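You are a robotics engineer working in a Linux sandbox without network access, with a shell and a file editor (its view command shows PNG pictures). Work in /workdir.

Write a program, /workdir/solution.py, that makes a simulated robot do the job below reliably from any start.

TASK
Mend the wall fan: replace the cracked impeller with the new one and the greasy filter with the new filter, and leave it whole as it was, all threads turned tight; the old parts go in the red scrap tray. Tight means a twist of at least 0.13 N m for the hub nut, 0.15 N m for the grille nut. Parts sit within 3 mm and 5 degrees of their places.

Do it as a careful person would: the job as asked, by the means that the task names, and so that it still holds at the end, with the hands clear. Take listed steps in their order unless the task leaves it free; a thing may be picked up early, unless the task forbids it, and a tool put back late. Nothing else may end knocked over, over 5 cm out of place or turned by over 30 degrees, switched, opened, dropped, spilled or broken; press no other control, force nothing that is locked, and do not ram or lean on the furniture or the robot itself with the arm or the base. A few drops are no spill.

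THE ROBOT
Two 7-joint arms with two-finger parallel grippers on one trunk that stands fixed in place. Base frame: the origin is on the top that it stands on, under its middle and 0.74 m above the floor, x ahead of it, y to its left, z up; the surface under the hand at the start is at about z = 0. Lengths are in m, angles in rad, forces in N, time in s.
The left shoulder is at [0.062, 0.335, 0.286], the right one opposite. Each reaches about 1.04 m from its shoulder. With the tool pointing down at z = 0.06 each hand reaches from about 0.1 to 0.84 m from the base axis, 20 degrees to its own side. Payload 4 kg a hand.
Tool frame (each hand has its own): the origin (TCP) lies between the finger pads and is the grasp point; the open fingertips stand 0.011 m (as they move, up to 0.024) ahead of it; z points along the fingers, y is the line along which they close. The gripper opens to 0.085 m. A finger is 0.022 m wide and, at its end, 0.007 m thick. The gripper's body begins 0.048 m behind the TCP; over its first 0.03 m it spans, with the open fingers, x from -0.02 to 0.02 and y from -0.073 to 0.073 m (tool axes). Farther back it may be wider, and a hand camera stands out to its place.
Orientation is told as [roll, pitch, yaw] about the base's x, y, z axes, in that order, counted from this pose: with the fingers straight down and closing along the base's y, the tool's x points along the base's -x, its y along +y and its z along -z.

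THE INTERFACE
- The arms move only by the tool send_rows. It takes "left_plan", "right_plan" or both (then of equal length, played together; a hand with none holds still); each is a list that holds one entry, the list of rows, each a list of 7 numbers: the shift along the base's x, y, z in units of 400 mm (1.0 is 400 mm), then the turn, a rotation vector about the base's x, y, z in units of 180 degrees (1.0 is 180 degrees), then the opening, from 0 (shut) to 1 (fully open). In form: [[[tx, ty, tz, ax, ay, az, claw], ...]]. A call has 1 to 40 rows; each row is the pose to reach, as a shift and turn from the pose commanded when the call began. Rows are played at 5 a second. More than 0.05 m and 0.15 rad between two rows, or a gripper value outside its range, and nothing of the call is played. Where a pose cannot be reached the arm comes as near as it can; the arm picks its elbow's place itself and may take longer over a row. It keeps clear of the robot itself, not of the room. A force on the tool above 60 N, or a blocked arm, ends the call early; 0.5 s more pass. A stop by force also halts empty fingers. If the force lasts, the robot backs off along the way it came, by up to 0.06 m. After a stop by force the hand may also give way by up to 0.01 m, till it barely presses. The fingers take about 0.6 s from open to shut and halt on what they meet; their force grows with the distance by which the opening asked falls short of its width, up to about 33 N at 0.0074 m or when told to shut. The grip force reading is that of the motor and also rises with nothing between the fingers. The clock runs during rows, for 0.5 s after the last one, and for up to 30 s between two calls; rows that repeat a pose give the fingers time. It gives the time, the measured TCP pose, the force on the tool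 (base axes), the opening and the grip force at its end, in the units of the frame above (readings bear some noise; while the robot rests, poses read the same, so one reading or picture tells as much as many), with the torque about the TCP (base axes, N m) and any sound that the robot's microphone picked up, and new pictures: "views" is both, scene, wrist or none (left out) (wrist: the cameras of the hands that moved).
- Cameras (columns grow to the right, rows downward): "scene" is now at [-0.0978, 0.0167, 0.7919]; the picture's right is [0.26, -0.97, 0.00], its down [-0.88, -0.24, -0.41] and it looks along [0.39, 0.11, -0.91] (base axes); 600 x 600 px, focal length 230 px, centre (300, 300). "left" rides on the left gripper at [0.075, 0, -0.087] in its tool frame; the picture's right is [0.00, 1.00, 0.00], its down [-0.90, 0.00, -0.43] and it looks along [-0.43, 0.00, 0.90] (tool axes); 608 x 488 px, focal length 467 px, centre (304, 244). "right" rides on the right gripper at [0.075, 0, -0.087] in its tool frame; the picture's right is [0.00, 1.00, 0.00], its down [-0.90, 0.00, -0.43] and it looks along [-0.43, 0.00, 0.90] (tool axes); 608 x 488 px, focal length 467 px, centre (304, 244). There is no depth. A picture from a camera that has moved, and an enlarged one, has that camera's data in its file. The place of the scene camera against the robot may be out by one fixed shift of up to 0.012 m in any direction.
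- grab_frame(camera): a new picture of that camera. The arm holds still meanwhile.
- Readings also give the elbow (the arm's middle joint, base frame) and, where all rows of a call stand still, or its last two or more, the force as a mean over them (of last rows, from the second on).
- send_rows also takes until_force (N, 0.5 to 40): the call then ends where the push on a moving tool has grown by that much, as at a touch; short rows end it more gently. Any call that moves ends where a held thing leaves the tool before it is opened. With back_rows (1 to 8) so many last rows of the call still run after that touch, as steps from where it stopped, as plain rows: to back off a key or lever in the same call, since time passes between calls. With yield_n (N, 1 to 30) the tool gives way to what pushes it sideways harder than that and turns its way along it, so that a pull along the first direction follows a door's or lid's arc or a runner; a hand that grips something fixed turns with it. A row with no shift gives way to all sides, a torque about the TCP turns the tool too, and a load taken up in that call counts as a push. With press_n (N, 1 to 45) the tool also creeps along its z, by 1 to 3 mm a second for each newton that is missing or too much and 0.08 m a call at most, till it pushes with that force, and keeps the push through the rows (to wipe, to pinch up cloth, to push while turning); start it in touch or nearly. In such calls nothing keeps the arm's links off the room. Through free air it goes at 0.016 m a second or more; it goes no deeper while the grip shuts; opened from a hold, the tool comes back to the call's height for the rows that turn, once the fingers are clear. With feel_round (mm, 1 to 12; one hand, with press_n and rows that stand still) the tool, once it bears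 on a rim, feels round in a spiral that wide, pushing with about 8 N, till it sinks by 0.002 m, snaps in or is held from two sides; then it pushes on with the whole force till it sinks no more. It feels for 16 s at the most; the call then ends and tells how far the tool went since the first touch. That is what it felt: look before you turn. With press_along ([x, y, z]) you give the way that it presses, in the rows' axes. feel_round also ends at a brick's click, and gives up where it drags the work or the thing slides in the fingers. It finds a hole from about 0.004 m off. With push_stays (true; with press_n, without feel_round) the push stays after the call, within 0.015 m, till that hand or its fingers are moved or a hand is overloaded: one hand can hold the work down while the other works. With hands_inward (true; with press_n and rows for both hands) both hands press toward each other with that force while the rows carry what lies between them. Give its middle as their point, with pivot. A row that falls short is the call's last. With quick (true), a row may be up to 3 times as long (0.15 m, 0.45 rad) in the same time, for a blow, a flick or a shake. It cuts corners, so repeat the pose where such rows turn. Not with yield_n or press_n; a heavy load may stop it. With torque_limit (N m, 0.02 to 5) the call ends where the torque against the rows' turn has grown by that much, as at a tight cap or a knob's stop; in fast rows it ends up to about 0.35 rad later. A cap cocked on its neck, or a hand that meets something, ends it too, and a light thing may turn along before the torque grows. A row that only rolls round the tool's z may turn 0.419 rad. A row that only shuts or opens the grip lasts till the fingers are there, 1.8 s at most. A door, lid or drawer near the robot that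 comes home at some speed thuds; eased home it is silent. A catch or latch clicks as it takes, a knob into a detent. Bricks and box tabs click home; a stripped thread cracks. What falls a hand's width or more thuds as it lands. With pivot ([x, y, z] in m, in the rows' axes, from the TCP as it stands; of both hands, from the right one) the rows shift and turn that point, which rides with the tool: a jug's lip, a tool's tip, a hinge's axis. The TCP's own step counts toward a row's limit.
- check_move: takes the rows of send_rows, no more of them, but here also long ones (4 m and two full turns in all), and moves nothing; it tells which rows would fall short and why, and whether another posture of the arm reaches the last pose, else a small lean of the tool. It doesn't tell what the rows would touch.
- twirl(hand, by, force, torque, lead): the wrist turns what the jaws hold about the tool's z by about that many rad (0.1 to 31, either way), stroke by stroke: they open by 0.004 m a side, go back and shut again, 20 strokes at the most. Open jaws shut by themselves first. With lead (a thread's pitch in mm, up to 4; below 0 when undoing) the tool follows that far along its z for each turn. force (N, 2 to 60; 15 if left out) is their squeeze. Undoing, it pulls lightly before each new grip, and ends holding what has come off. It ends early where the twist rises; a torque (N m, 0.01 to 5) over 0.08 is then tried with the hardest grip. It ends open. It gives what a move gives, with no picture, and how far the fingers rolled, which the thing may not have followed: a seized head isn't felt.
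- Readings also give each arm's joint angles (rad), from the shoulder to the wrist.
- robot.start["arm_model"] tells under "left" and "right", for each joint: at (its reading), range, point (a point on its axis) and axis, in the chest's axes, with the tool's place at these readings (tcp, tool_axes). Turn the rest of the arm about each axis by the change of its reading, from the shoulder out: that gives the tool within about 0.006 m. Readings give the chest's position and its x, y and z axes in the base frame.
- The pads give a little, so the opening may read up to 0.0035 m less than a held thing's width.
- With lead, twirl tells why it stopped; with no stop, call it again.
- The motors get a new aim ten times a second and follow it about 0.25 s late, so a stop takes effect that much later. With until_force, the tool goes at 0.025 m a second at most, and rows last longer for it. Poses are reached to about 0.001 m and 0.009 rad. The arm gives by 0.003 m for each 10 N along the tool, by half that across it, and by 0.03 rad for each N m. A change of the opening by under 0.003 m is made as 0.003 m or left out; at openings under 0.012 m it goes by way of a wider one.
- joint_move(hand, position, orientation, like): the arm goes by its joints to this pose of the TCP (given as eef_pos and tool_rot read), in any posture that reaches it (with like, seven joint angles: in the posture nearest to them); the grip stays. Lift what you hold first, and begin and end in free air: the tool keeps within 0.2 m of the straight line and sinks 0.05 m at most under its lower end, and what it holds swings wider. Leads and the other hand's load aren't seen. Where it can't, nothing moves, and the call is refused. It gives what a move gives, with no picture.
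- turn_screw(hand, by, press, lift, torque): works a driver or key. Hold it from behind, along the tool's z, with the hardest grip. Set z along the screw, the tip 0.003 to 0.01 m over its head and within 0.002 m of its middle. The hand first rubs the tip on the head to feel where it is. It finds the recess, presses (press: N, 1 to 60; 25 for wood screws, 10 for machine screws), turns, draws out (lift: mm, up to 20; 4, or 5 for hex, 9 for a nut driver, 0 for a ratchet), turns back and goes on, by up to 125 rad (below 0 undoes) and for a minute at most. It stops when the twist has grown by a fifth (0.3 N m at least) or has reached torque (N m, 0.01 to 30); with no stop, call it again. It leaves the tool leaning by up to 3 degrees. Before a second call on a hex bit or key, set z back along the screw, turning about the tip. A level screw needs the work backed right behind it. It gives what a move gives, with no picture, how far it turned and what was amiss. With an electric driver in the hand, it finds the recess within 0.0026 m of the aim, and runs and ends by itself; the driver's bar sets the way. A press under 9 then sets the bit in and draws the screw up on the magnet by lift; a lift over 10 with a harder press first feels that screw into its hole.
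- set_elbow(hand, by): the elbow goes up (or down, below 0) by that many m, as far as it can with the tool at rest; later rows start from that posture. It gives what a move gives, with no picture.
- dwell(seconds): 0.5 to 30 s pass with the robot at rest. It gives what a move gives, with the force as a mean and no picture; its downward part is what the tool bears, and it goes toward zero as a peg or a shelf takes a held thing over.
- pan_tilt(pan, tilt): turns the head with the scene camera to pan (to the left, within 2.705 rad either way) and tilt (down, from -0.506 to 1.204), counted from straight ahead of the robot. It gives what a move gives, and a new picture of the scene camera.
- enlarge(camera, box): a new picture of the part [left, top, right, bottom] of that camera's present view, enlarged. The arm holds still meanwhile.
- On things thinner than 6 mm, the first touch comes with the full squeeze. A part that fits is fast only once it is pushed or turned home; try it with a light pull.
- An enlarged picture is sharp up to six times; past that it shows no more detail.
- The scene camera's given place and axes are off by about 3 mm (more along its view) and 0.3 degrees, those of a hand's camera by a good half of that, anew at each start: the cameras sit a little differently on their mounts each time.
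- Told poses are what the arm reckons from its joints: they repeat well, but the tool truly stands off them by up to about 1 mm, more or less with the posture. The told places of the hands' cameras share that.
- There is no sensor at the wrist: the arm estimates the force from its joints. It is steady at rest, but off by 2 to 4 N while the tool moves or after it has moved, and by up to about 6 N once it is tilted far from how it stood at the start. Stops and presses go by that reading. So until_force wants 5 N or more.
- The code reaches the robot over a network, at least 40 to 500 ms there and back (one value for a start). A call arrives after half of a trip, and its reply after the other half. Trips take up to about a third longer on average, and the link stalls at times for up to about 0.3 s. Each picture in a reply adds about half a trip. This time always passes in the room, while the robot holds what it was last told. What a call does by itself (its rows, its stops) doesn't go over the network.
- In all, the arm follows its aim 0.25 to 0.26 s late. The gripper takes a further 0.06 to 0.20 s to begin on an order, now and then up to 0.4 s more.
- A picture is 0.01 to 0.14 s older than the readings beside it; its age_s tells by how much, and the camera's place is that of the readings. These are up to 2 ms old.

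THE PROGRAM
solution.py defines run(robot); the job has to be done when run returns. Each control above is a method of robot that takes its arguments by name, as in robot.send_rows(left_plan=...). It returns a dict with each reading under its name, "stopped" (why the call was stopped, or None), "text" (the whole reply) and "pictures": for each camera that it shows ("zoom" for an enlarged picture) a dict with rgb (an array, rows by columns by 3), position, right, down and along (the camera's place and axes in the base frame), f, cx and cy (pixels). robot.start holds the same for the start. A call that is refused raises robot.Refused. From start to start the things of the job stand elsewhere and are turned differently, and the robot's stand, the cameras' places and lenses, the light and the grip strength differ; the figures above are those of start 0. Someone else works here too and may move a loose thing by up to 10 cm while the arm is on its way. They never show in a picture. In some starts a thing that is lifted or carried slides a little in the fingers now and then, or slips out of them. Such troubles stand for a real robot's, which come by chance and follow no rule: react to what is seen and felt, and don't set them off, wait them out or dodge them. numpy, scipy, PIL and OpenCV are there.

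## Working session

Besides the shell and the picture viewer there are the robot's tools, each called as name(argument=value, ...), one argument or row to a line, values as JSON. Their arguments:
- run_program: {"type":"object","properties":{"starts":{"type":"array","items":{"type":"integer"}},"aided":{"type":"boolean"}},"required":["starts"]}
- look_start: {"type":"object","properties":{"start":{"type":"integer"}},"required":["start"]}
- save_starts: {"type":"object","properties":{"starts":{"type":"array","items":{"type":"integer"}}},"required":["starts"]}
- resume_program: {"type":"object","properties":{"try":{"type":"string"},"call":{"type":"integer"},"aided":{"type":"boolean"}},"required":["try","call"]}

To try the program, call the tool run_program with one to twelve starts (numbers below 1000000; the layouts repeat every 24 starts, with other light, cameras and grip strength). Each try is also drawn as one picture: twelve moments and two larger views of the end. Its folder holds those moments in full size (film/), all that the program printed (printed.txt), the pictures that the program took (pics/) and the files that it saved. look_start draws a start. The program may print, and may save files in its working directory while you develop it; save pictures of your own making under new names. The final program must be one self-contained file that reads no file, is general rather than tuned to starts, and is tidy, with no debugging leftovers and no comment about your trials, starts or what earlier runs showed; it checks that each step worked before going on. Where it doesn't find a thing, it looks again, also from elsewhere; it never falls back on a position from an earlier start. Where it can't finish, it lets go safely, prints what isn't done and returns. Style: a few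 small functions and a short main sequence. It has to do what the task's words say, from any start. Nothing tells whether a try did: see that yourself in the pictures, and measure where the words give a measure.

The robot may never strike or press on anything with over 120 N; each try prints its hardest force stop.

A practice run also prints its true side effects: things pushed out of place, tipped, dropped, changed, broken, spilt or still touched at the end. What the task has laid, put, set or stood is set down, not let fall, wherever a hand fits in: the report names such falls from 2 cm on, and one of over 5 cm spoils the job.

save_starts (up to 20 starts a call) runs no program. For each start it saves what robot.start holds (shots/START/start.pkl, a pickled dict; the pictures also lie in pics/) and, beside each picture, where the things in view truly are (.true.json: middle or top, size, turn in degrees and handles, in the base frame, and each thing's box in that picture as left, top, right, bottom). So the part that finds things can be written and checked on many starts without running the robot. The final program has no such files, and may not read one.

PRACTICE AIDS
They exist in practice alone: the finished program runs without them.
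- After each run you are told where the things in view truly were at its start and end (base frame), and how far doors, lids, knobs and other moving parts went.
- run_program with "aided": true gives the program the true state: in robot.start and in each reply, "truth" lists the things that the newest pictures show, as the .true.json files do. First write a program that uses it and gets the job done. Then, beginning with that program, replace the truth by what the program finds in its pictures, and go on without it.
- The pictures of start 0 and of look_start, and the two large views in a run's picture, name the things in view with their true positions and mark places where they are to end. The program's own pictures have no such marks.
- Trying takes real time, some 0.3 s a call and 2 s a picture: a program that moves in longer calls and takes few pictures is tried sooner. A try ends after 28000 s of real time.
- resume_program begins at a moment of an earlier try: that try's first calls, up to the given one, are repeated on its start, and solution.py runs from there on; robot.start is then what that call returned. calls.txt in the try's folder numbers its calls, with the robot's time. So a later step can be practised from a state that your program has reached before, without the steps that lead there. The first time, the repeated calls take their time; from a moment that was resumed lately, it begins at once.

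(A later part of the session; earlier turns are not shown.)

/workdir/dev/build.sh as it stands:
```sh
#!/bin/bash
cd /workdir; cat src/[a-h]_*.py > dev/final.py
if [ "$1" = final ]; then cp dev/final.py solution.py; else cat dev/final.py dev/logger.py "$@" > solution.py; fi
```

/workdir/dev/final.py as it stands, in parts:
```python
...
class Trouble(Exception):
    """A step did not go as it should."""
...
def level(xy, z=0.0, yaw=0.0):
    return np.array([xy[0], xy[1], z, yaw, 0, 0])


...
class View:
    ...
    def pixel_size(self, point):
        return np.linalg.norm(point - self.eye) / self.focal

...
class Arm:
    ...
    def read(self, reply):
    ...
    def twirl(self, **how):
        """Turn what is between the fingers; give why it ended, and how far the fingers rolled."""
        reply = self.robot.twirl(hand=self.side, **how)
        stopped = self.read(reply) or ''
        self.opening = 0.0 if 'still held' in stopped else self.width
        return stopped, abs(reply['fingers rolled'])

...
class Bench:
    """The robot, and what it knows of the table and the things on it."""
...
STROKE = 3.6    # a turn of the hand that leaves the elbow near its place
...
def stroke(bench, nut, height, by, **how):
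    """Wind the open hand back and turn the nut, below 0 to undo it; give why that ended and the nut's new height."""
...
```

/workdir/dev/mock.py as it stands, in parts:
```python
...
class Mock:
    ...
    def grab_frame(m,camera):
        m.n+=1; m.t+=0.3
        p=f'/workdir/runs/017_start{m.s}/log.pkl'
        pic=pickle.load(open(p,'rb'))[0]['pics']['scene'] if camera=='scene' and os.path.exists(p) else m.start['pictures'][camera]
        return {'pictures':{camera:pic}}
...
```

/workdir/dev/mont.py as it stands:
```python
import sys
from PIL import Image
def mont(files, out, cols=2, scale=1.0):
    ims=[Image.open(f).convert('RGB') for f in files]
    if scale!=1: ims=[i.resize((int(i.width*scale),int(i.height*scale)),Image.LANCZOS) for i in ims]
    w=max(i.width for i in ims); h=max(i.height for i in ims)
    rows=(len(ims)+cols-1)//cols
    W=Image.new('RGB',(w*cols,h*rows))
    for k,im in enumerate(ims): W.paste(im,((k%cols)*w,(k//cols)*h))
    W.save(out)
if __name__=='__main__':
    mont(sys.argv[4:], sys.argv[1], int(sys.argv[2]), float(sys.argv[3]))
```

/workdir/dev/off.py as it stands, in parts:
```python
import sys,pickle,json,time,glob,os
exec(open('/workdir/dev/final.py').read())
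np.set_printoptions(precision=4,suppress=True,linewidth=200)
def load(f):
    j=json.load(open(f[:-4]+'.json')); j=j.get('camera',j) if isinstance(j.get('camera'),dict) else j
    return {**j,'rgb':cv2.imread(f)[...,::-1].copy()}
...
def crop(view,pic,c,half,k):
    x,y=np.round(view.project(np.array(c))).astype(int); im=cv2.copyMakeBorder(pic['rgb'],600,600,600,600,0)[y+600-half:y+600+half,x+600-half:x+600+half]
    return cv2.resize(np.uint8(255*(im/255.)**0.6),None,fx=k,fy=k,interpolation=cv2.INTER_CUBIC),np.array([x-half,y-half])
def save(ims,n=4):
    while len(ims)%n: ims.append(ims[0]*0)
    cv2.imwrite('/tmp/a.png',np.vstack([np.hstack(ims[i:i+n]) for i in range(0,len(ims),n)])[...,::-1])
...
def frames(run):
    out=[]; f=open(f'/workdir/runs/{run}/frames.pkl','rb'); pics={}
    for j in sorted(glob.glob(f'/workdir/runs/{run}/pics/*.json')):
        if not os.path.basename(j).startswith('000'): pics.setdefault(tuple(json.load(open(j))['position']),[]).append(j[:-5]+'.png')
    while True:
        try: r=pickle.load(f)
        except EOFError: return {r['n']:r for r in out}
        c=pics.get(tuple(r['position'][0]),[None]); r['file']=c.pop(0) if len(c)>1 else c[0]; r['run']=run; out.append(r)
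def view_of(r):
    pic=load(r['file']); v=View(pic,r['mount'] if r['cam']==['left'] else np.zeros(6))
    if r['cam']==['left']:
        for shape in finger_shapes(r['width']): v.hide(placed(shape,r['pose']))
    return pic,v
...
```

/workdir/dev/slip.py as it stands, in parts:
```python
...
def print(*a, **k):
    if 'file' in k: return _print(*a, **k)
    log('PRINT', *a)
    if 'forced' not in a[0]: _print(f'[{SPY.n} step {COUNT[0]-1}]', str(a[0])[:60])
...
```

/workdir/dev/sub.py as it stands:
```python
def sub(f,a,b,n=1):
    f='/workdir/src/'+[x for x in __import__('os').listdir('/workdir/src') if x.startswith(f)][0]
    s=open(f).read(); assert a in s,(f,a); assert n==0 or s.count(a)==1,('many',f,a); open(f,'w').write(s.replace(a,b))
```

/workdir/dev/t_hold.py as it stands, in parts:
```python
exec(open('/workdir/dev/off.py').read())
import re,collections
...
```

View /workdir/runs/038_start55/film.png

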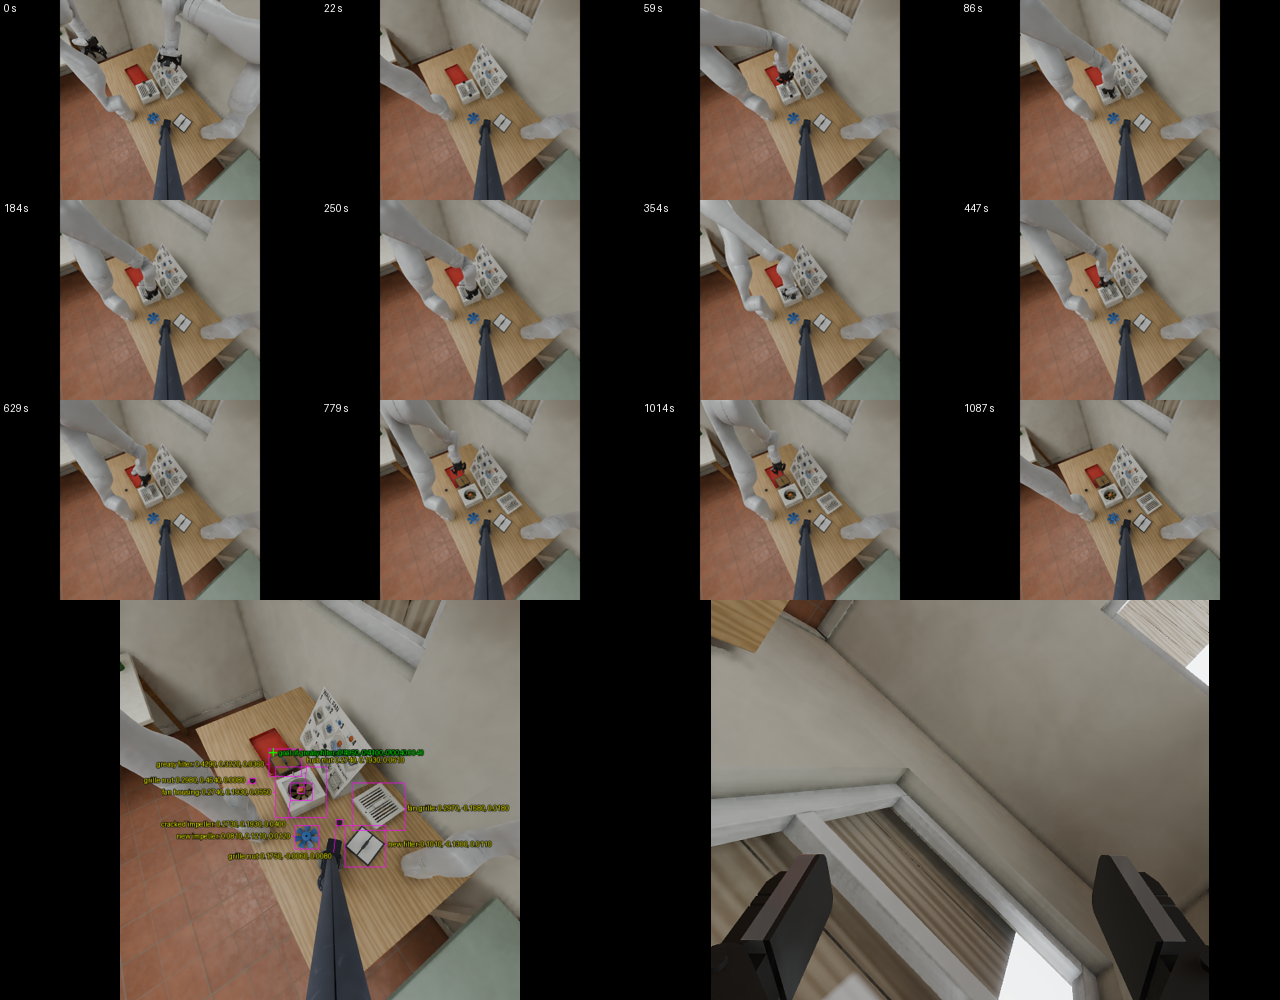

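```bash
cd /workdir && cat runs/038_start49/pics/010*.json 2>/dev/null | head -c 600; ls runs/038_start49/pics | head; cat > dev/seq.py <<'E'
"""seq.py RUN [from to]: calls and camera places of an unlogged run."""
import sys,json,glob,os,numpy as np
run=sys.argv[1]; a,b=(int(x) for x in sys.argv[2:4]) if len(sys.argv)>2 else (0,9999)
calls=[l.split() for l in open(f'/workdir/runs/{run}/calls.txt')]
pics=[f for f in sorted(glob.glob(f'/workdir/runs/{run}/pics/*.json')) if not os.path.basename(f).startswith('000')]
k=0; line=''; t0=0
for n,t,_,name in calls:
    if name in('grab_frame','pan_tilt'):
        j=json.load(open(pics[k])); j=j.get('camera',j) if isinstance(j.get('camera'),dict) else j
        if a<=int(n)<=b: print(n,t,line,'|',os.path.basename(pics[k])[:-5],np.round(j['position'],3))
        k+=1; line=''
    else: line+=name[0]+f'{float(t)-t0:.0f} '
    t0=float(t)
E
python3 dev/seq.py 038_start49 | cut -c1-150 | head -120
```

```text
000_left.json
000_left.png
000_right.json
000_right.png
000_scene.json
000_scene.png
014_scene.json
014_scene.png
015_left.json
015_left.png
11 21.8 s3 s1 s2 j2 j3 s2 j3 j2 j2 j2  | 014_scene [-0.097  0.012  0.792]
12 31.0  | 015_left [-0.143  0.685  0.437]
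21 48.0 s3 s2 j2 j2 s2 j2 s2 j3  | 028_left [0.213 0.108 0.368]
23 52.6 s4  | 030_left [0.105 0.074 0.296]
27 59.6 s2 s1 s4  | 036_left [0.106 0.076 0.205]
29 61.0 s1  | 038_left [0.106 0.076 0.206]
32 64.8 s1 s2  | 042_left [0.283 0.088 0.22 ]
37 71.0 s1 s2 s1 s2  | 048_left [0.283 0.087 0.296]
41 79.6 s4 j2 s3  | 053_left [0.301 0.264 0.318]
43 83.0 s3  | 056_left [0.382 0.171 0.267]
45 86.3 s3  | 058_left [0.304 0.077 0.319]
48 91.8 s3 j2  | 062_left [0.197 0.137 0.276]
50 96.0 s4  | 065_left [0.334 0.041 0.304]
54 102.9 s2 s1 s4  | 070_left [0.333 0.04  0.213]
78 281.2 s4 t12 s4 t12 s4 t12 s4 t12 s4 t12 s4 t12 s4 t12 s4 t12 s4 t12 s4 t12 s4 t10 s1  | 105_left [0.325 0.158 0.224]
81 286.2 s2 s3  | 108_left [ 0.255 -0.085  0.158]
86 293.0 s1 s3 s1 s2  | 113_left [ 0.257 -0.086  0.204]
88 296.4 s3  | 116_left [0.359 0.217 0.303]
92 303.3 s2 s1 s4  | 120_left [0.36  0.216 0.214]
116 481.4 s4 t12 s4 t12 s4 t12 s4 t12 s4 t12 s4 t12 s4 t12 s4 t12 s4 t12 s4 t12 s4 t10 s1  | 151_left [0.301 0.318 0.225]
123 493.5 s2 j2 s1 s5 j2 j1  | 158_left [ 0.353 -0.197  0.128]
128 499.6 s1 s2 s1 s2  | 163_left [ 0.353 -0.199  0.206]
130 503.4 s4  | 165_left [0.283 0.095 0.302]
134 511.3 s3 s1 s4  | 170_left [0.284 0.096 0.212]
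136 512.8 s1  | 172_left [0.284 0.096 0.213]
141 522.4 s3 s1 s4 j2  | 177_left [0.556 0.514 0.424]
147 539.8 s1 s8 s5 s1 s2  | 184_left [0.556 0.515 0.224]
149 543.0 s3  | 186_left [0.344 0.481 0.347]
153 550.2 s3 s2 j2  | 190_left [0.283 0.096 0.282]
157 556.9 s2 s1 s4  | 194_left [0.283 0.095 0.192]
159 558.2 s1  | 196_left [0.283 0.095 0.192]
166 569.7 s3 s1 s2 s2 j1 j1  | 204_left [0.337 0.504 0.168]
171 576.7 s1 s3 s1 s2  | 209_left [0.336 0.503 0.214]
173 579.4 s2  | 211_left [0.344 0.485 0.347]
177 585.6 s2 s2 j2  | 215_left [0.347 0.126 0.255]
181 592.1 s2 s1 s4  | 219_left [0.347 0.126 0.167]
205 777.0 s4 t20 s4 t12 s4 t12 s4 t12 s4 t12 s4 t12 s4 t12 s4 t12 s4 t12 s4 t12 s4 t10 s1  | 247_left [0.316 0.239 0.179]
209 785.9 s4 j2 s3  | 252_left [0.215 0.013 0.178]
214 793.6 s1 s4 s1 s2  | 257_left [0.216 0.011 0.204]
218 801.8 s3 s2 j3  | 261_left [0.344 0.487 0.348]
223 809.1 s3 s2 j2 j1  | 266_left [0.359 0.116 0.241]
227 816.2 s2 s1 s5  | 270_left [0.359 0.116 0.142]
229 818.0 s2  | 272_left [0.359 0.116 0.142]
233 826.6 s5 s1 s3  | 276_left [0.349 0.393 0.164]
238 833.5 s1 s3 s1 s2  | 282_left [0.348 0.393 0.209]
241 837.9 s2 j2  | 285_left [0.343 0.486 0.346]
246 847.0 s3 s3 j1 j2  | 290_left [ 0.317 -0.073  0.218]
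250 853.9 s2 s1 s4  | 294_left [ 0.316 -0.072  0.126]
252 855.5 s2  | 296_left [ 0.316 -0.072  0.126]
256 861.4 s1 s2 s2  | 300_left [0.345 0.126 0.266]
261 871.0 s1 s6 s1 s2  | 305_left [0.343 0.126 0.246]
264 874.4 s1 s2  | 309_left [0.218 0.012 0.217]
268 881.3 s1 s1 s5  | 313_left [0.218 0.012 0.114]
270 882.6 s1  | 315_left [0.217 0.012 0.114]
276 892.3 s1 s1 s4 j2 j2  | 321_left [0.284 0.247 0.253]
306 1066.0 s1 s5 s8 s1 s4 t10 s4 t10 s4 t10 s4 t10 s4 t10 s4 t10 s4 t10 s4 t10 s4 t10 s4 t12 s4 t11 s1 j1 j1  | 354_left [0.316 0.239 0.216]
309 1071.1 s1 s4  | 357_left [0.362 0.114 0.308]
311 1075.8 s5  | 359_left [ 0.267 -0.196  0.212]
315 1083.4 s2 s1 s4  | 363_left [ 0.269 -0.195  0.12 ]
317 1084.8 s1  | 365_left [ 0.269 -0.195  0.12 ]
320 1090.7 s1 s5  | 369_left [0.289 0.247 0.26 ]
327 1099.3 s1 s3 s1 s1 s1 j2  | 376_left [0.277 0.242 0.263]
333 1106.4 s1 s3 s1 s1 s1  | 382_left [0.272 0.237 0.264]
339 1113.7 s1 s3 s2 s1 s1  | 388_left [0.27  0.234 0.264]
345 1121.0 s1 s3 s2 s1 s1  | 394_left [0.268 0.233 0.263]
352 1131.0 s1 s4 s2 s1 s1 j2  | 401_left [0.266 0.233 0.263]
362 1149.0 s1 s3 s1 s1 j2 j3 s2 j2 j3  | 412_left [0.289 0.264 0.308]
366 1157.3 s5 j2 j2  | 416_left [0.362 0.114 0.307]
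368 1160.0 s3  | 418_left [0.286 0.095 0.287]
372 1167.0 s2 s1 s4  | 422_left [0.286 0.094 0.195]
374 1168.4 s1  | 424_left [0.286 0.094 0.195]
378 1173.2 s3 s1 s1  | 428_left [0.287 0.093 0.261]
383 1181.0 s1 s4 s1 s2  | 433_left [0.284 0.095 0.281]
385 1183.9 s3  | 435_left [0.363 0.114 0.308]
389 1190.4 s4 j1 j1  | 439_left [0.557 0.516 0.222]
393 1197.2 s2 s1 s4  | 443_left [0.556 0.516 0.134]
395 1198.7 s2  | 445_left [0.557 0.516 0.134]
400 1208.9 s1 s3 s4 j2  | 451_left [0.279 0.097 0.274]
405 1216.5 s1 s4 s1 s2  | 456_left [0.28  0.095 0.302]
407 1219.9 s3  | 458_left [ 0.134 -0.143  0.206]
411 1226.4 s1 s1 s4  | 462_left [ 0.132 -0.143  0.117]
413 1227.7 s1  | 464_left [ 0.132 -0.143  0.117]
420 1241.0 s1 s4 s4 j2 j1 j2  | 471_left [0.292 0.172 0.256]
450 1418.0 s1 s3 s8 s2 s4 t10 s4 t10 s4 t10 s4 t10 s4 t10 s4 t10 s4 t10 s4 t10 s4 t10 s4 t14 s4 t12 s1 j2 j2  | 504_left [0.324 0.156 0.264]
454 1424.5 s4 j1 j1  | 508_left [ 0.354 -0.199  0.206]
458 1430.8 s1 s1 s4  | 512_left [ 0.355 -0.198  0.116]
460 1432.1 s1  | 514_left [ 0.355 -0.198  0.116]
465 1442.1 s1 s5 j2 j2  | 519_left [0.267 0.317 0.257]
493 1617.5 s1 s3 s8 s1 s4 t10 s4 t10 s4 t10 s4 t10 s4 t10 s4 t10 s4 t10 s4 t10 s4 t10 s4 t14 s4 t11 s1  | 549_left [0.3   0.317 0.264]
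495 1622.0 s4  | 551_left [0.359 0.114 0.308]
497 1624.9 s3  | 553_left [0.277 0.087 0.296]
501 1631.7 s2 s1 s4  | 557_left [0.277 0.089 0.207]
503 1633.2 s2  | 559_left [0.277 0.089 0.208]
506 1637.2 s1 s3  | 562_left [0.106 0.076 0.222]
511 1643.9 s1 s2 s2 s2  | 567_left [0.105 0.078 0.298]
```

```bash
cd /workdir && P=runs/038_start49/pics; python3 dev/mont.py /tmp/a.png 4 0.75 $P/{357,363,365,369,376,382,388,394,401,412,416,418}_left.png
```

```text
(no output)
```

View /tmp/a.png

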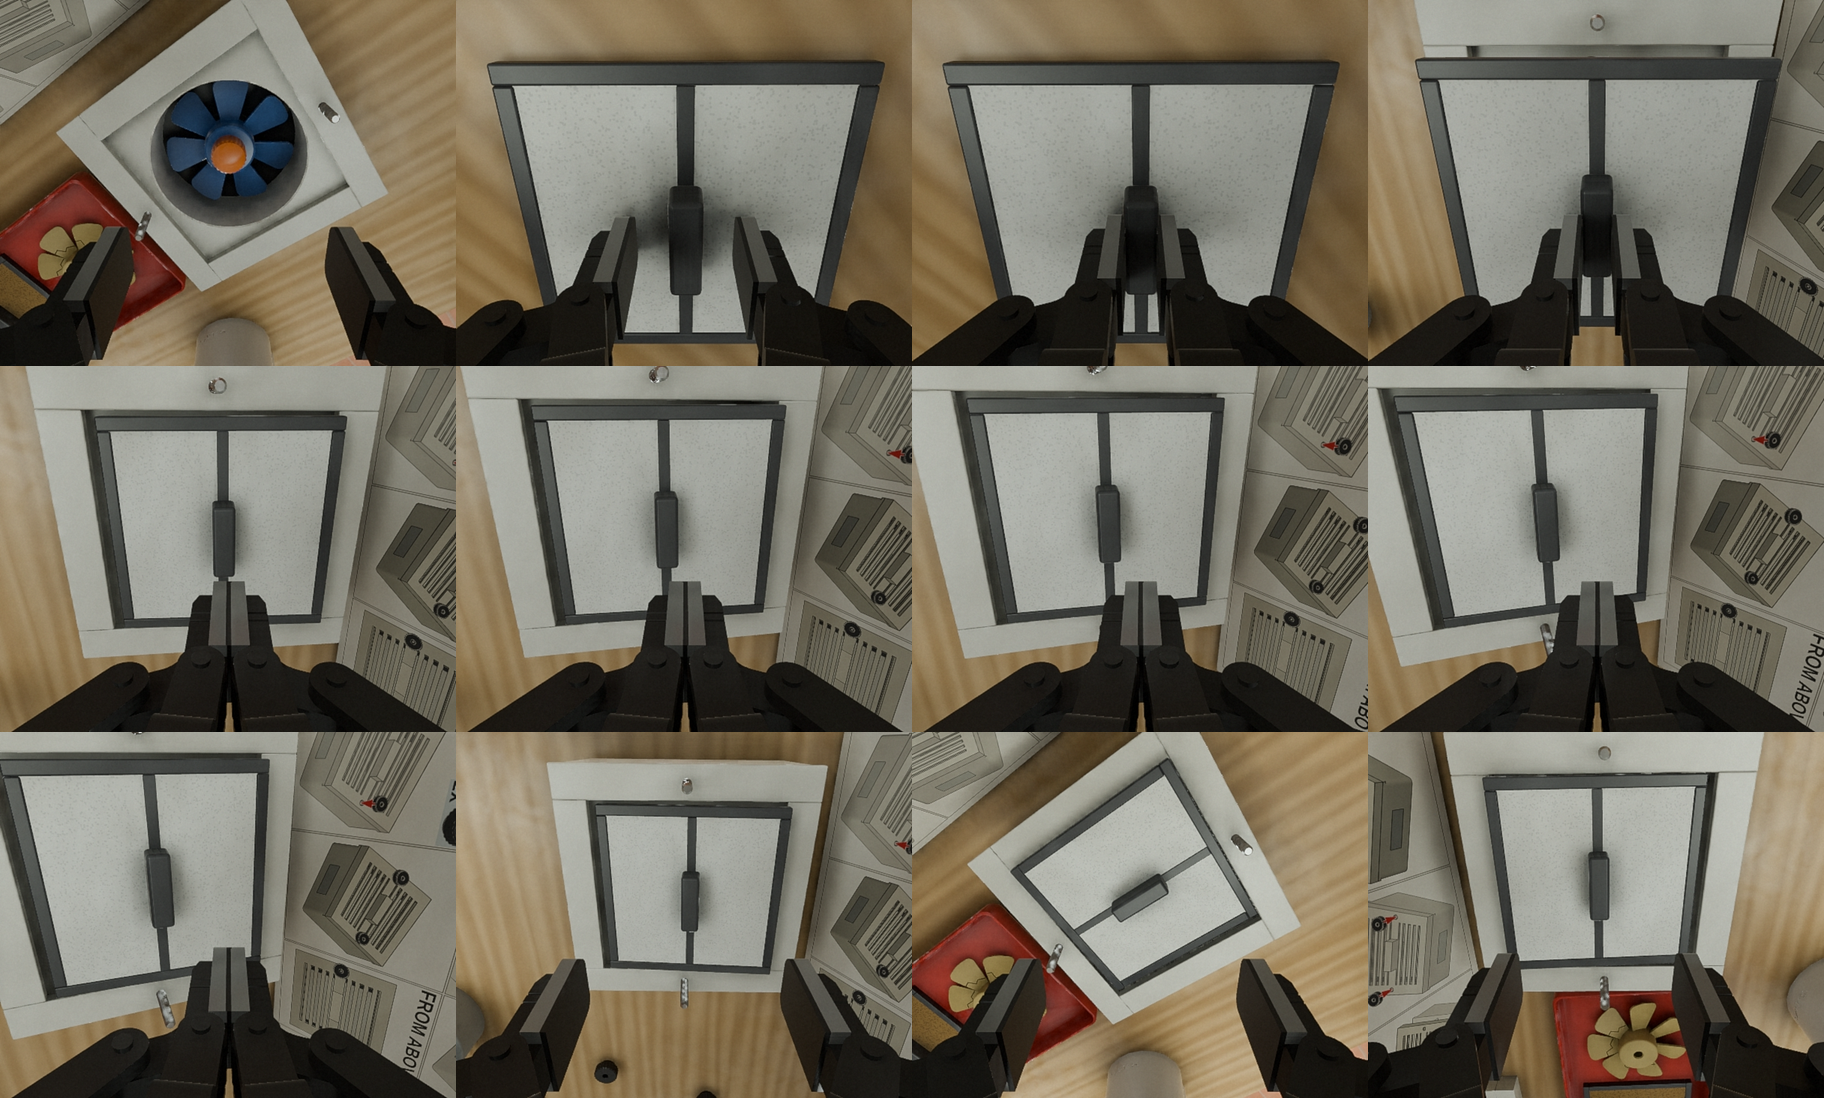

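```bash
cd /workdir && python3 dev/seq.py 038_start55 40 190 | cut -c1-170
```

```text
40 74.3 s4  | 051_left [0.214 0.168 0.278]
42 78.5 s4  | 054_left [0.296 0.122 0.303]
46 85.7 s2 s1 s4  | 059_left [0.296 0.122 0.214]
84 377.9 s4 t12 s4 t12 s4 t12 s4 t12 s4 t12 s4 t12 s4 t12 s4 t12 s4 t12 s4 t12 s4 t12 s4 t12 s4 t12 s4 t12 s4 t11 s5 t14 s4 t18 s1 s1 s4  | 114_left [0.296 0.122 0.304]
88 385.1 s2 s1 s4  | 118_left [0.271 0.092 0.214]
94 416.7 s4 t12 s4 t10 s1  | 125_left [0.257 0.204 0.225]
100 425.9 s2 j2 s1 s2 s2  | 132_left [0.347 0.503 0.128]
105 431.9 s1 s2 s1 s2  | 137_left [0.346 0.504 0.204]
107 435.3 s3  | 139_left [0.407 0.219 0.303]
111 442.5 s2 s1 s4  | 143_left [0.403 0.218 0.213]
135 629.4 s4 t19 s4 t13 s4 t12 s4 t12 s4 t12 s4 t12 s4 t12 s4 t12 s4 t12 s4 t12 s4 t10 s1  | 174_left [0.338 0.316 0.225]
141 640.2 s2 s1 s5 j2 j2  | 180_left [ 0.222 -0.063  0.179]
148 648.4 s1 s3 s1 s1 s1 s1  | 187_left [ 0.236 -0.08   0.308]
150 650.6 s2  | 189_left [ 0.216 -0.07   0.206]
154 657.3 s2 s1 s4  | 193_left [ 0.216 -0.072  0.116]
156 658.7 s1  | 195_left [ 0.216 -0.072  0.116]
159 661.2 s1 s1  | 198_left [ 0.202 -0.076  0.128]
164 667.1 s1 s2 s1 s2  | 204_left [ 0.201 -0.077  0.207]
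167 673.8 s5 j2  | 207_left [0.333 0.242 0.303]
171 680.8 s2 s1 s4  | 211_left [0.332 0.242 0.213]
173 682.9 s2  | 213_left [0.332 0.242 0.213]
177 691.1 s3 s1 s4  | 217_left [ 0.35  -0.218  0.423]
183 709.1 s1 s9 s6 s1 s2  | 224_left [ 0.351 -0.22   0.224]
189 720.5 s2 s3 s4 j1 j1  | 230_left [0.586 0.422 0.347]
```

```bash
cd /workdir && P=runs/038_start55/pics; python3 dev/mont.py /tmp/a.png 4 0.75 $P/{054,059,114,118,143,174,180,187,189,193,195,198}_left.png
```

```text
(no output)
```

View /tmp/a.png

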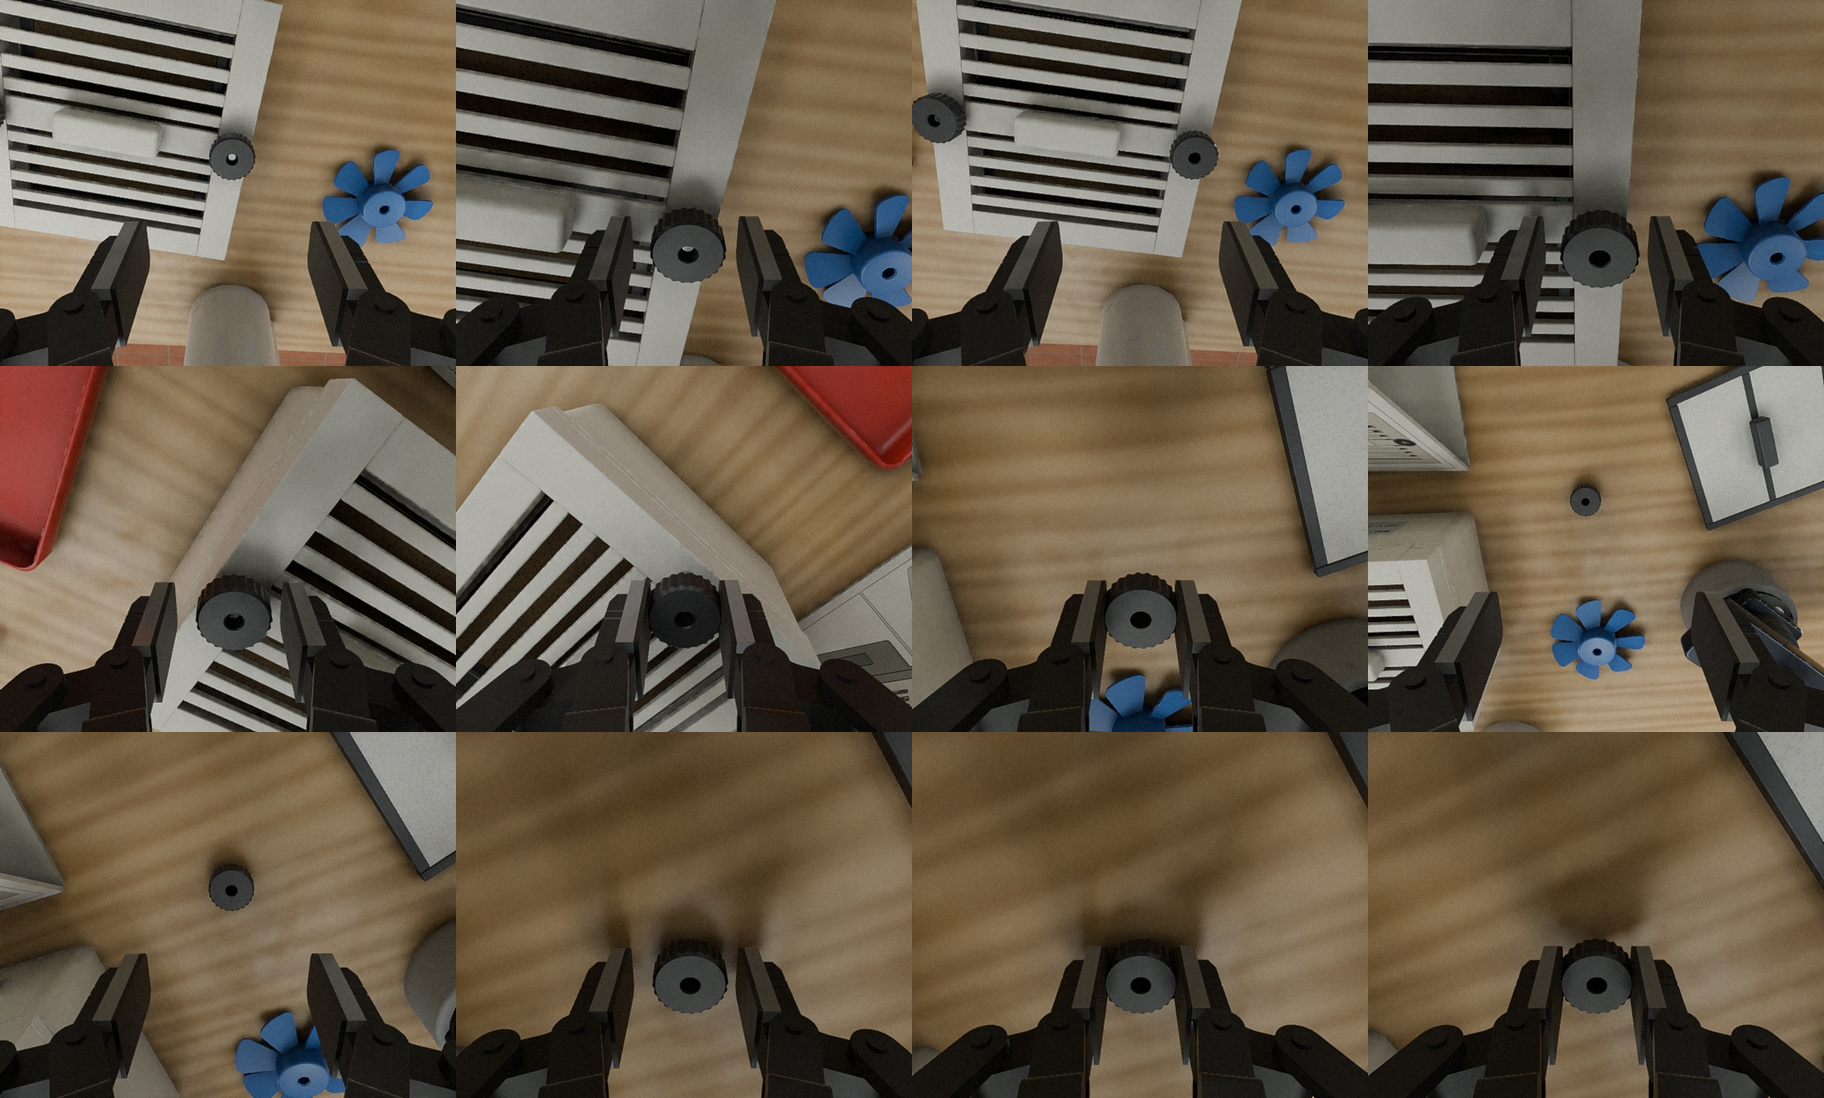

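```bash
cd /workdir && cat > solution.py <<'E'
def run(robot):
    print(robot.start['text'][:900])
    robot.grab_frame(camera='left')
E
sed -n 60,84p runs/038_start55/calls.txt | tr '\n' ';'
```

```text
60 200.9 s twirl;61 205.1 s send_rows;62 217.4 s twirl;63 221.6 s send_rows;64 233.8 s twirl;65 238.0 s send_rows;66 250.3 s twirl;67 254.4 s send_rows;68 266.8 s twirl;69 270.9 s send_rows;70 283.1 s twirl;71 287.2 s send_rows;72 299.6 s twirl;73 303.6 s send_rows;74 315.9 s twirl;75 320.0 s send_rows;76 331.4 s twirl;77 336.2 s send_rows;78 349.8 s twirl;79 354.2 s send_rows;80 371.9 s twirl;81 372.9 s send_rows;82 373.9 s send_rows;83 377.8 s send_rows;84 377.9 s grab_frame;
```

resume_program(
  try="038_start55",
  call=66,
)

```text
start 55: the program ran to its end; ended at 250 s after 1 calls; force stops 0; side effects: none; picture: runs/039_start55/film.png
truly, at the start (base frame, m): fan housing middle [0.304, 0.225, 0.055], turned -142.0 degrees; new impeller middle [0.081, 0.121, 0.012], turned 62.0 degrees; new filter middle [0.101, -0.13, 0.011], turned 150.0 degrees; fan grille middle [0.304, 0.225, 0.097], turned -142.0 degrees; grille nut middle [0.363, 0.271, 0.107], turned -142.0 degrees; grille nut middle [0.246, 0.18, 0.107], turned -142.0 degrees; greasy filter middle [0.304, 0.225, 0.083], turned -142.0 degrees; red scrap tray top [0.495, 0.41, 0.004], turned -135.0 degrees; leaflet middle [0.508, 0.092, 0.133], turned -142.0 degrees; red scrap tray middle [0.495, 0.41, 0.013], turned -135.0 degrees
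truly, at the end (base frame, m): fan housing middle [0.292, 0.209, 0.055], turned -143.0 degrees; new impeller middle [0.081, 0.121, 0.012], turned 62.0 degrees; new filter middle [0.101, -0.13, 0.011], turned 150.0 degrees; fan grille middle [0.292, 0.209, 0.097], turned -143.0 degrees; grille nut middle [0.233, 0.164, 0.111], turned 31.0 degrees; greasy filter middle [0.292, 0.209, 0.083], turned -143.0 degrees; red scrap tray top [0.495, 0.41, 0.004], turned -135.0 degrees; leaflet middle [0.508, 0.092, 0.133], turned -142.0 degrees; red scrap tray middle [0.495, 0.41, 0.013], turned -135.0 degrees
clock: 250.3
left_eef_pos: [0.2293, 0.1568, 0.132]
left_tool_rot: [-0.005, 0.002, -2.073]
left_wrist_force: [-0.3, 1.3, 1.5]
left_mean force: [-0.35, 1.31, 1.55]
left_torque: [-0.49, 0.13, -0.01]
left_width: 0.0409
left_grip_force: 0.1
left_joint angles: [0.391, 0.188, -0.456, 2.374, 0.145, 0.607, -2.026]
left_elbow: [0.133, 0.3062, 0.6999]
right_eef_pos: [0.3592, 0.0474, 0.788]
right_tool_rot: [1.056, -0.592, -0.354]
right_wrist_force: [-0.1, -0.7, -0.1]
right_mean force: [0.01, -0.56, -0.21]
right_torque: [-0.21, -0.25, -0.01]
right_width: 0.0851
right_grip_force: 0.1
right_joint angles: [0.812, -0.082, -0.056, 0.923, -0.045, 1.152, 2.26]
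right_elbow: [0.04, -0.359, 0.7051]
chest position: [0.0001, 0.0, 0.2858]
chest axes: [[1.0, 0.0, 0.0], [0.0, 1.0, 0.0], [0.0, 0.0, 1.0]]
head pan, tilt: [0.216, 1.129]
fingers rolled: -3.595
strokes: 2
```

```bash
cd /workdir && cp dev/final.py solution.py && cat >> solution.py <<'E'


def run(robot):
    import pickle
    st = dict(robot.start)
    st.setdefault('arm_model', {s: {'point': [[0,0,0],[0.062, y, 0]]} for s, y in (('left', .335), ('right', -.335))})
    class R:
        start = st; Refused = robot.Refused
        def __getattr__(s, name):
            def call(**kw):
                r = getattr(robot, name)(**kw)
                if 'left_eef_pos' in r: print(name[:5], np.round(np.array(r['left_eef_pos'])*1000,1), r['left_tool_rot'], r['left_wrist_force'], r['left_torque'], r['left_width'], np.round(r['left_joint angles'][:4],2), (r['stopped'] or '')[:80])
                return r
            return call
    b = Bench(R()); nut = b.nuts[0]; nut.pose = level(b.arm.pose, 0.099); h = 0
    print(b.arm.pose)
    for k in range(5):
        s, h = stroke(b, nut, h, -STROKE, force=20)
    robot.grab_frame(camera='left')
E
```

```text
(no output)
```

resume_program(
  try="038_start55",
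  call=46,
)

```text
start 55: the program ran to its end; ended at 175 s after 11 calls; force stops 0; side effects: none; picture: runs/040_start55/film.png
truly, at the start (base frame, m): fan housing middle [0.304, 0.225, 0.055], turned -142.0 degrees; new impeller middle [0.081, 0.121, 0.012], turned 62.0 degrees; new filter middle [0.101, -0.13, 0.011], turned 150.0 degrees; fan grille middle [0.304, 0.225, 0.097], turned -142.0 degrees; grille nut middle [0.363, 0.271, 0.107], turned -142.0 degrees; grille nut middle [0.246, 0.18, 0.107], turned -142.0 degrees; greasy filter middle [0.304, 0.225, 0.083], turned -142.0 degrees; red scrap tray top [0.495, 0.41, 0.004], turned -135.0 degrees; leaflet middle [0.508, 0.092, 0.133], turned -142.0 degrees; red scrap tray middle [0.495, 0.41, 0.013], turned -135.0 degrees
truly, at the end (base frame, m): fan housing middle [0.297, 0.215, 0.055], turned -143.0 degrees; new impeller middle [0.081, 0.121, 0.012], turned 62.0 degrees; new filter middle [0.101, -0.13, 0.011], turned 150.0 degrees; fan grille middle [0.297, 0.215, 0.097], turned -143.0 degrees; grille nut middle [0.238, 0.17, 0.11], turned 169.0 degrees; greasy filter middle [0.297, 0.215, 0.083], turned -143.0 degrees; red scrap tray top [0.495, 0.41, 0.004], turned -135.0 degrees; leaflet middle [0.508, 0.092, 0.133], turned -142.0 degrees; red scrap tray middle [0.495, 0.41, 0.013], turned -135.0 degrees
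[ 2.39976492e-01  1.70413702e-01  1.06700200e-01 -3.87118531e+00
  2.00000000e-03  4.00000000e-03]
send_ [240.1 170.7 125.5] [-0.003, 0.002, 0.608] [-1.2, -0.5, 1.0] [-0.05, -0.06, 0.02] 0.0403 [ 0.1   0.24 -0.72  2.39] 
twirl [238.  168.7 125.6] [0.002, 0.0, -2.093] [-0.4, -0.1, 0.5] [0.08, 0.09, -0.12] 0.0392 [0.74 0.17 0.02 2.41] 
send_ [240.2 170.2 125.7] [0.0, 0.002, 0.613] [0.0, 0.0, -0.4] [-0.13, -0.01, -0.06] 0.0392 [-0.26  0.48 -1.28  2.38] 
twirl [238.1 169.1 126.6] [-0.002, -0.002, -2.07] [-0.6, -0.3, 0.0] [-0.09, 0.12, -0.08] 0.0403 [ 0.45  0.18 -0.31  2.4 ] 
send_ [240.2 170.5 127. ] [0.002, 0.0, 0.609] [-0.9, 0.5, 1.4] [-0.18, -0.11, -0.11] 0.0403 [-0.29  0.54 -1.36  2.37] 
twirl [237.6 168.7 127.5] [0.002, 0.0, -2.073] [-0.7, 0.7, 1.4] [-0.15, 0.11, -0.11] 0.0395 [ 0.41  0.18 -0.36  2.39] 
send_ [239.9 170.  127.4] [-0.002, 0.004, 0.611] [-0.7, -0.4, 0.0] [-0.15, -0.07, -0.03] 0.0395 [-0.3   0.58 -1.41  2.37] 
twirl [237.9 169.3 128.2] [0.005, 0.003, -2.07] [0.3, 0.5, 0.1] [-0.13, 0.17, -0.04] 0.0395 [ 0.38  0.18 -0.4   2.4 ] 
send_ [240.2 170.3 127.7] [0.002, 0.005, 0.611] [-0.5, 0.4, 1.3] [-0.18, 0.03, -0.18] 0.0395 [-0.31  0.62 -1.45  2.37] 
twirl [237.7 169.2 128.2] [0.002, 0.002, -2.072] [0.1, 0.8, 0.3] [-0.33, 0.07, -0.1] 0.0395 [ 0.35  0.19 -0.44  2.39]
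```

```bash
cd /workdir && sed -i 's/    for k in range(5):\n        s, h/XX/' solution.py && python3 - <<'E'
s=open('/workdir/solution.py').read()
s=s.replace("    for k in range(5):\n        s, h","    for k in range(13):\n        s, h").replace("if 'left_eef_pos' in r: print","if 'left_eef_pos' in r and r['clock']>170: print")
open('/workdir/solution.py','w').write(s)
E
python3 dev/seq.py 038_start55 0 42 | cut -c1-170
```

```text
7 13.2 s3 s1 s3 j3 s2 j1  | 009_scene [-0.095  0.014  0.793]
8 22.2  | 010_left [-0.147  0.684  0.438]
15 38.2 s4 s2 j2 j3 s3 j3  | 020_left [0.38  0.281 0.368]
17 41.0 s3  | 023_left [0.363 0.272 0.3  ]
21 48.1 s2 s1 s4  | 028_left [0.363 0.271 0.21 ]
23 49.7 s2  | 030_left [0.363 0.272 0.212]
26 52.2 s1 s1  | 033_left [0.357 0.26  0.229]
31 58.6 s1 s3 s1 s2  | 040_left [0.356 0.261 0.302]
33 61.6 s3  | 042_left [0.297 0.31  0.318]
35 65.2 s3  | 045_left [0.392 0.232 0.267]
38 70.7 s3 j2  | 049_left [0.329 0.126 0.318]
40 74.3 s4  | 051_left [0.214 0.168 0.278]
42 78.5 s4  | 054_left [0.296 0.122 0.303]
```

resume_program(
  try="038_start55",
  call=46,
)

```text
start 55: the program ran to its end; ended at 309 s after 27 calls; force stops 0; side effects: wf nut1 is still touched; picture: runs/041_start55/film.png
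truly, at the start (base frame, m): fan housing middle [0.304, 0.225, 0.055], turned -142.0 degrees; new impeller middle [0.081, 0.121, 0.012], turned 62.0 degrees; new filter middle [0.101, -0.13, 0.011], turned 150.0 degrees; fan grille middle [0.304, 0.225, 0.097], turned -142.0 degrees; grille nut middle [0.363, 0.271, 0.107], turned -142.0 degrees; grille nut middle [0.246, 0.18, 0.107], turned -142.0 degrees; greasy filter middle [0.304, 0.225, 0.083], turned -142.0 degrees; red scrap tray top [0.495, 0.41, 0.004], turned -135.0 degrees; leaflet middle [0.508, 0.092, 0.133], turned -142.0 degrees; red scrap tray middle [0.495, 0.41, 0.013], turned -135.0 degrees
truly, at the end (base frame, m): fan housing middle [0.298, 0.214, 0.055], turned -142.0 degrees; new impeller middle [0.081, 0.121, 0.012], turned 62.0 degrees; new filter middle [0.101, -0.13, 0.011], turned 150.0 degrees; fan grille middle [0.298, 0.214, 0.097], turned -142.0 degrees; grille nut middle [0.239, 0.169, 0.12], turned -14.0 degrees; greasy filter middle [0.298, 0.215, 0.083], turned -142.0 degrees; red scrap tray top [0.495, 0.41, 0.004], turned -135.0 degrees; leaflet middle [0.508, 0.092, 0.133], turned -142.0 degrees; red scrap tray middle [0.495, 0.41, 0.013], turned -135.0 degrees
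[ 2.40076492e-01  1.70213702e-01  1.06800200e-01 -3.87118531e+00
  2.00000000e-03  4.00000000e-03]
twirl [238.3 168.4 128.6] [-0.002, 0.002, -2.073] [0.3, 0.5, 0.7] [-0.15, 0.22, -0.24] 0.0409 [ 0.37  0.19 -0.41  2.39] 
send_ [239.9 170.3 128.9] [0.0, -0.002, 0.604] [-0.2, 0.3, 0.2] [-0.2, -0.05, -0.15] 0.0409 [-0.3   0.55 -1.39  2.37] 
twirl [238.4 168.5 129.4] [-0.002, 0.0, -2.075] [0.2, -0.2, 1.8] [-0.11, 0.2, -0.17] 0.0403 [ 0.39  0.18 -0.39  2.39] 
send_ [240. 170. 129.] [0.003, 0.0, 0.613] [0.0, 0.0, 0.9] [-0.25, -0.02, -0.18] 0.0403 [-0.3   0.59 -1.43  2.37] 
twirl [238.1 168.6 129.3] [0.002, 0.0, -2.075] [0.0, 0.5, 0.4] [-0.09, 0.12, -0.11] 0.0403 [ 0.36  0.18 -0.43  2.39] 
send_ [239.9 170.6 129.8] [-0.001, 0.002, 0.611] [0.0, 1.6, -0.8] [-0.31, 0.06, -0.08] 0.0403 [-0.31  0.55 -1.4   2.37] 
twirl [238.1 168.4 130.3] [0.002, 0.0, -2.072] [1.0, 0.2, 0.0] [-0.12, 0.25, -0.12] 0.0395 [ 0.37  0.18 -0.41  2.39] 
send_ [240.1 170.4 129.9] [0.0, 0.004, 0.611] [-0.7, 0.3, 0.0] [-0.16, -0.05, -0.05] 0.0395 [-0.32  0.61 -1.46  2.37] 
twirl [238.2 168.7 130.7] [0.001, 0.004, -2.072] [1.2, 0.9, 0.2] [-0.14, 0.3, -0.21] 0.0403 [ 0.34  0.18 -0.45  2.38] 
send_ [240.  170.3 130.3] [0.003, 0.002, 0.611] [0.1, -0.2, -0.1] [-0.12, 0.03, -0.03] 0.0403 [-0.31  0.58 -1.42  2.37] 
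twirl [237.9 168.3 131.7] [-0.001, 0.0, -2.073] [1.0, 0.5, 0.7] [-0.2, 0.28, -0.16] 0.0403 [ 0.35  0.18 -0.43  2.38] 
send_ [239.8 170.1 131. ] [-0.003, 0.002, 0.614] [-0.7, -0.3, 0.1] [-0.11, -0.01, -0.04] 0.0403 [-0.32  0.62 -1.48  2.37] 
twirl [237.9 169.1 137. ] [0.005, -0.002, -2.073] [0.0, 1.0, -0.9] [-0.24, 0.1, -0.16] 0.0269 [ 0.3   0.16 -0.48  2.38] it has come off its thread and is still held
send_ [240.7 169.6 131.2] [0.002, 0.002, 0.607] [-0.2, 0.7, 0.8] [-0.18, -0.01, -0.09] 0.0392 [-0.32  0.63 -1.48  2.36] 
twirl [237.5 168.6 137.6] [0.002, 0.0, -2.073] [-0.3, 0.5, -0.7] [-0.12, 0.07, -0.22] 0.0269 [ 0.3   0.17 -0.48  2.37] it has come off its thread and is still held
send_ [240.  169.9 131.6] [0.0, 0.004, 0.611] [-0.1, 0.7, 0.6] [-0.25, -0.04, 0.06] 0.0395 [-0.32  0.63 -1.49  2.37] 
twirl [238.2 168.6 137.7] [0.009, -0.003, -2.084] [0.6, 0.2, -0.5] [-0.13, 0.12, -0.14] 0.0269 [ 0.29  0.16 -0.48  2.38] it has come off its thread and is still held
```

```bash
cd /workdir && python3 - <<'E'
import sys; sys.path.insert(0,'dev')
from sub import sub
sub('d',"""            if stopped and (not stops or 'left the tool' in stopped):
                raise Trouble(stopped)
""","""            if self.opening == 0 and (self.width < 0.006 or 'left the tool' in str(stopped)):
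                raise Trouble('there is nothing between the fingers')
            if stopped and not stops:
                raise Trouble(stopped)
""")
sub('h',"""    stopped, rolled = arm.twirl(by=by, lead=np.sign(by) * 1000 * nut.pitch, **how)
""","""    stopped, rolled = arm.twirl(by=by, lead=np.sign(by) * 1000 * nut.pitch, **how)
    nut.pose = level((start + arm.pose) / 2, *nut.pose[2:4])    # the hand has swung round the thread's axis
""")
E
dev/build.sh final; cat > /tmp/v.py <<'E'
import sys; sys.path.insert(0,'/workdir/dev')
exec(open('/workdir/dev/off.py').read())
ims=[]
def show(run,lo,hi,name,tilt,n=4):
    fr=frames(run); c=[]
    for k,r in fr.items():
        if lo<k<hi and r['cam']==['left'] and r['file']:
            for t in r['truth']:
                if t['name']==name and 'centre' in t and t['tilt']>=tilt: c.append((np.linalg.norm(np.array(r['position'][0])-t['centre']),k,t))
    for d,k,t in sorted(c,key=lambda x:x[:2])[:n]:
        pic,v=view_of(fr[k]); half=int(0.024/v.pixel_size(np.array(t['centre']))); im,_=crop(v,pic,t['centre'],half,110/half); im=cv2.resize(im,(220,220)); cv2.putText(im,f'{run[-7:]} {k} {t["tilt"]}',(2,14),0,0.45,(255,255,0),1); ims.append(im)
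    print(run,t)
show('037_start2',287,999,'hub nut',60); show('037_start8',243,999,'hub nut',60); show('033_start30',300,999,'hub nut',60); show('037_start23',80,999,'grille nut',60)
show('037_start3',79,999,'grille nut',100,8);show('037_start5',114,999,'grille nut',100);show('037_start16',119,999,'grille nut',100); show('037_start1',205,999,'hub nut',5); show('037_start18',197,999,'hub nut',5)
save(ims,8)
E
python3 /tmp/v.py
```

```text
037_start2 {'name': 'hub nut', 'centre': [0.34, -0.015, 0.013], 'size': [0.026, 0.026, 0.018], 'yaw': -163.0, 'tilt': 90, 'foot_top_z': [-0.005, 0.031]}
037_start8 {'name': 'hub nut', 'centre': [0.333, 0.116, 0.013], 'size': [0.026, 0.026, 0.018], 'yaw': 131.0, 'tilt': 90, 'foot_top_z': [-0.001, 0.028]}Traceback (most recent call last):
  File "/tmp/v.py", line 13, in <module>
    show('037_start2',287,999,'hub nut',60); show('037_start8',243,999,'hub nut',60); show('033_start30',300,999,'hub nut',60); show('037_start23',80,999,'grille nut',60)
                                                                                      ~~~~^^^^^^^^^^^^^^^^^^^^^^^^^^^^^^^^^^^^
  File "/tmp/v.py", line 12, in show
    print(run,t)
              ^
UnboundLocalError: cannot access local variable 't' where it is not associated with a value
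```

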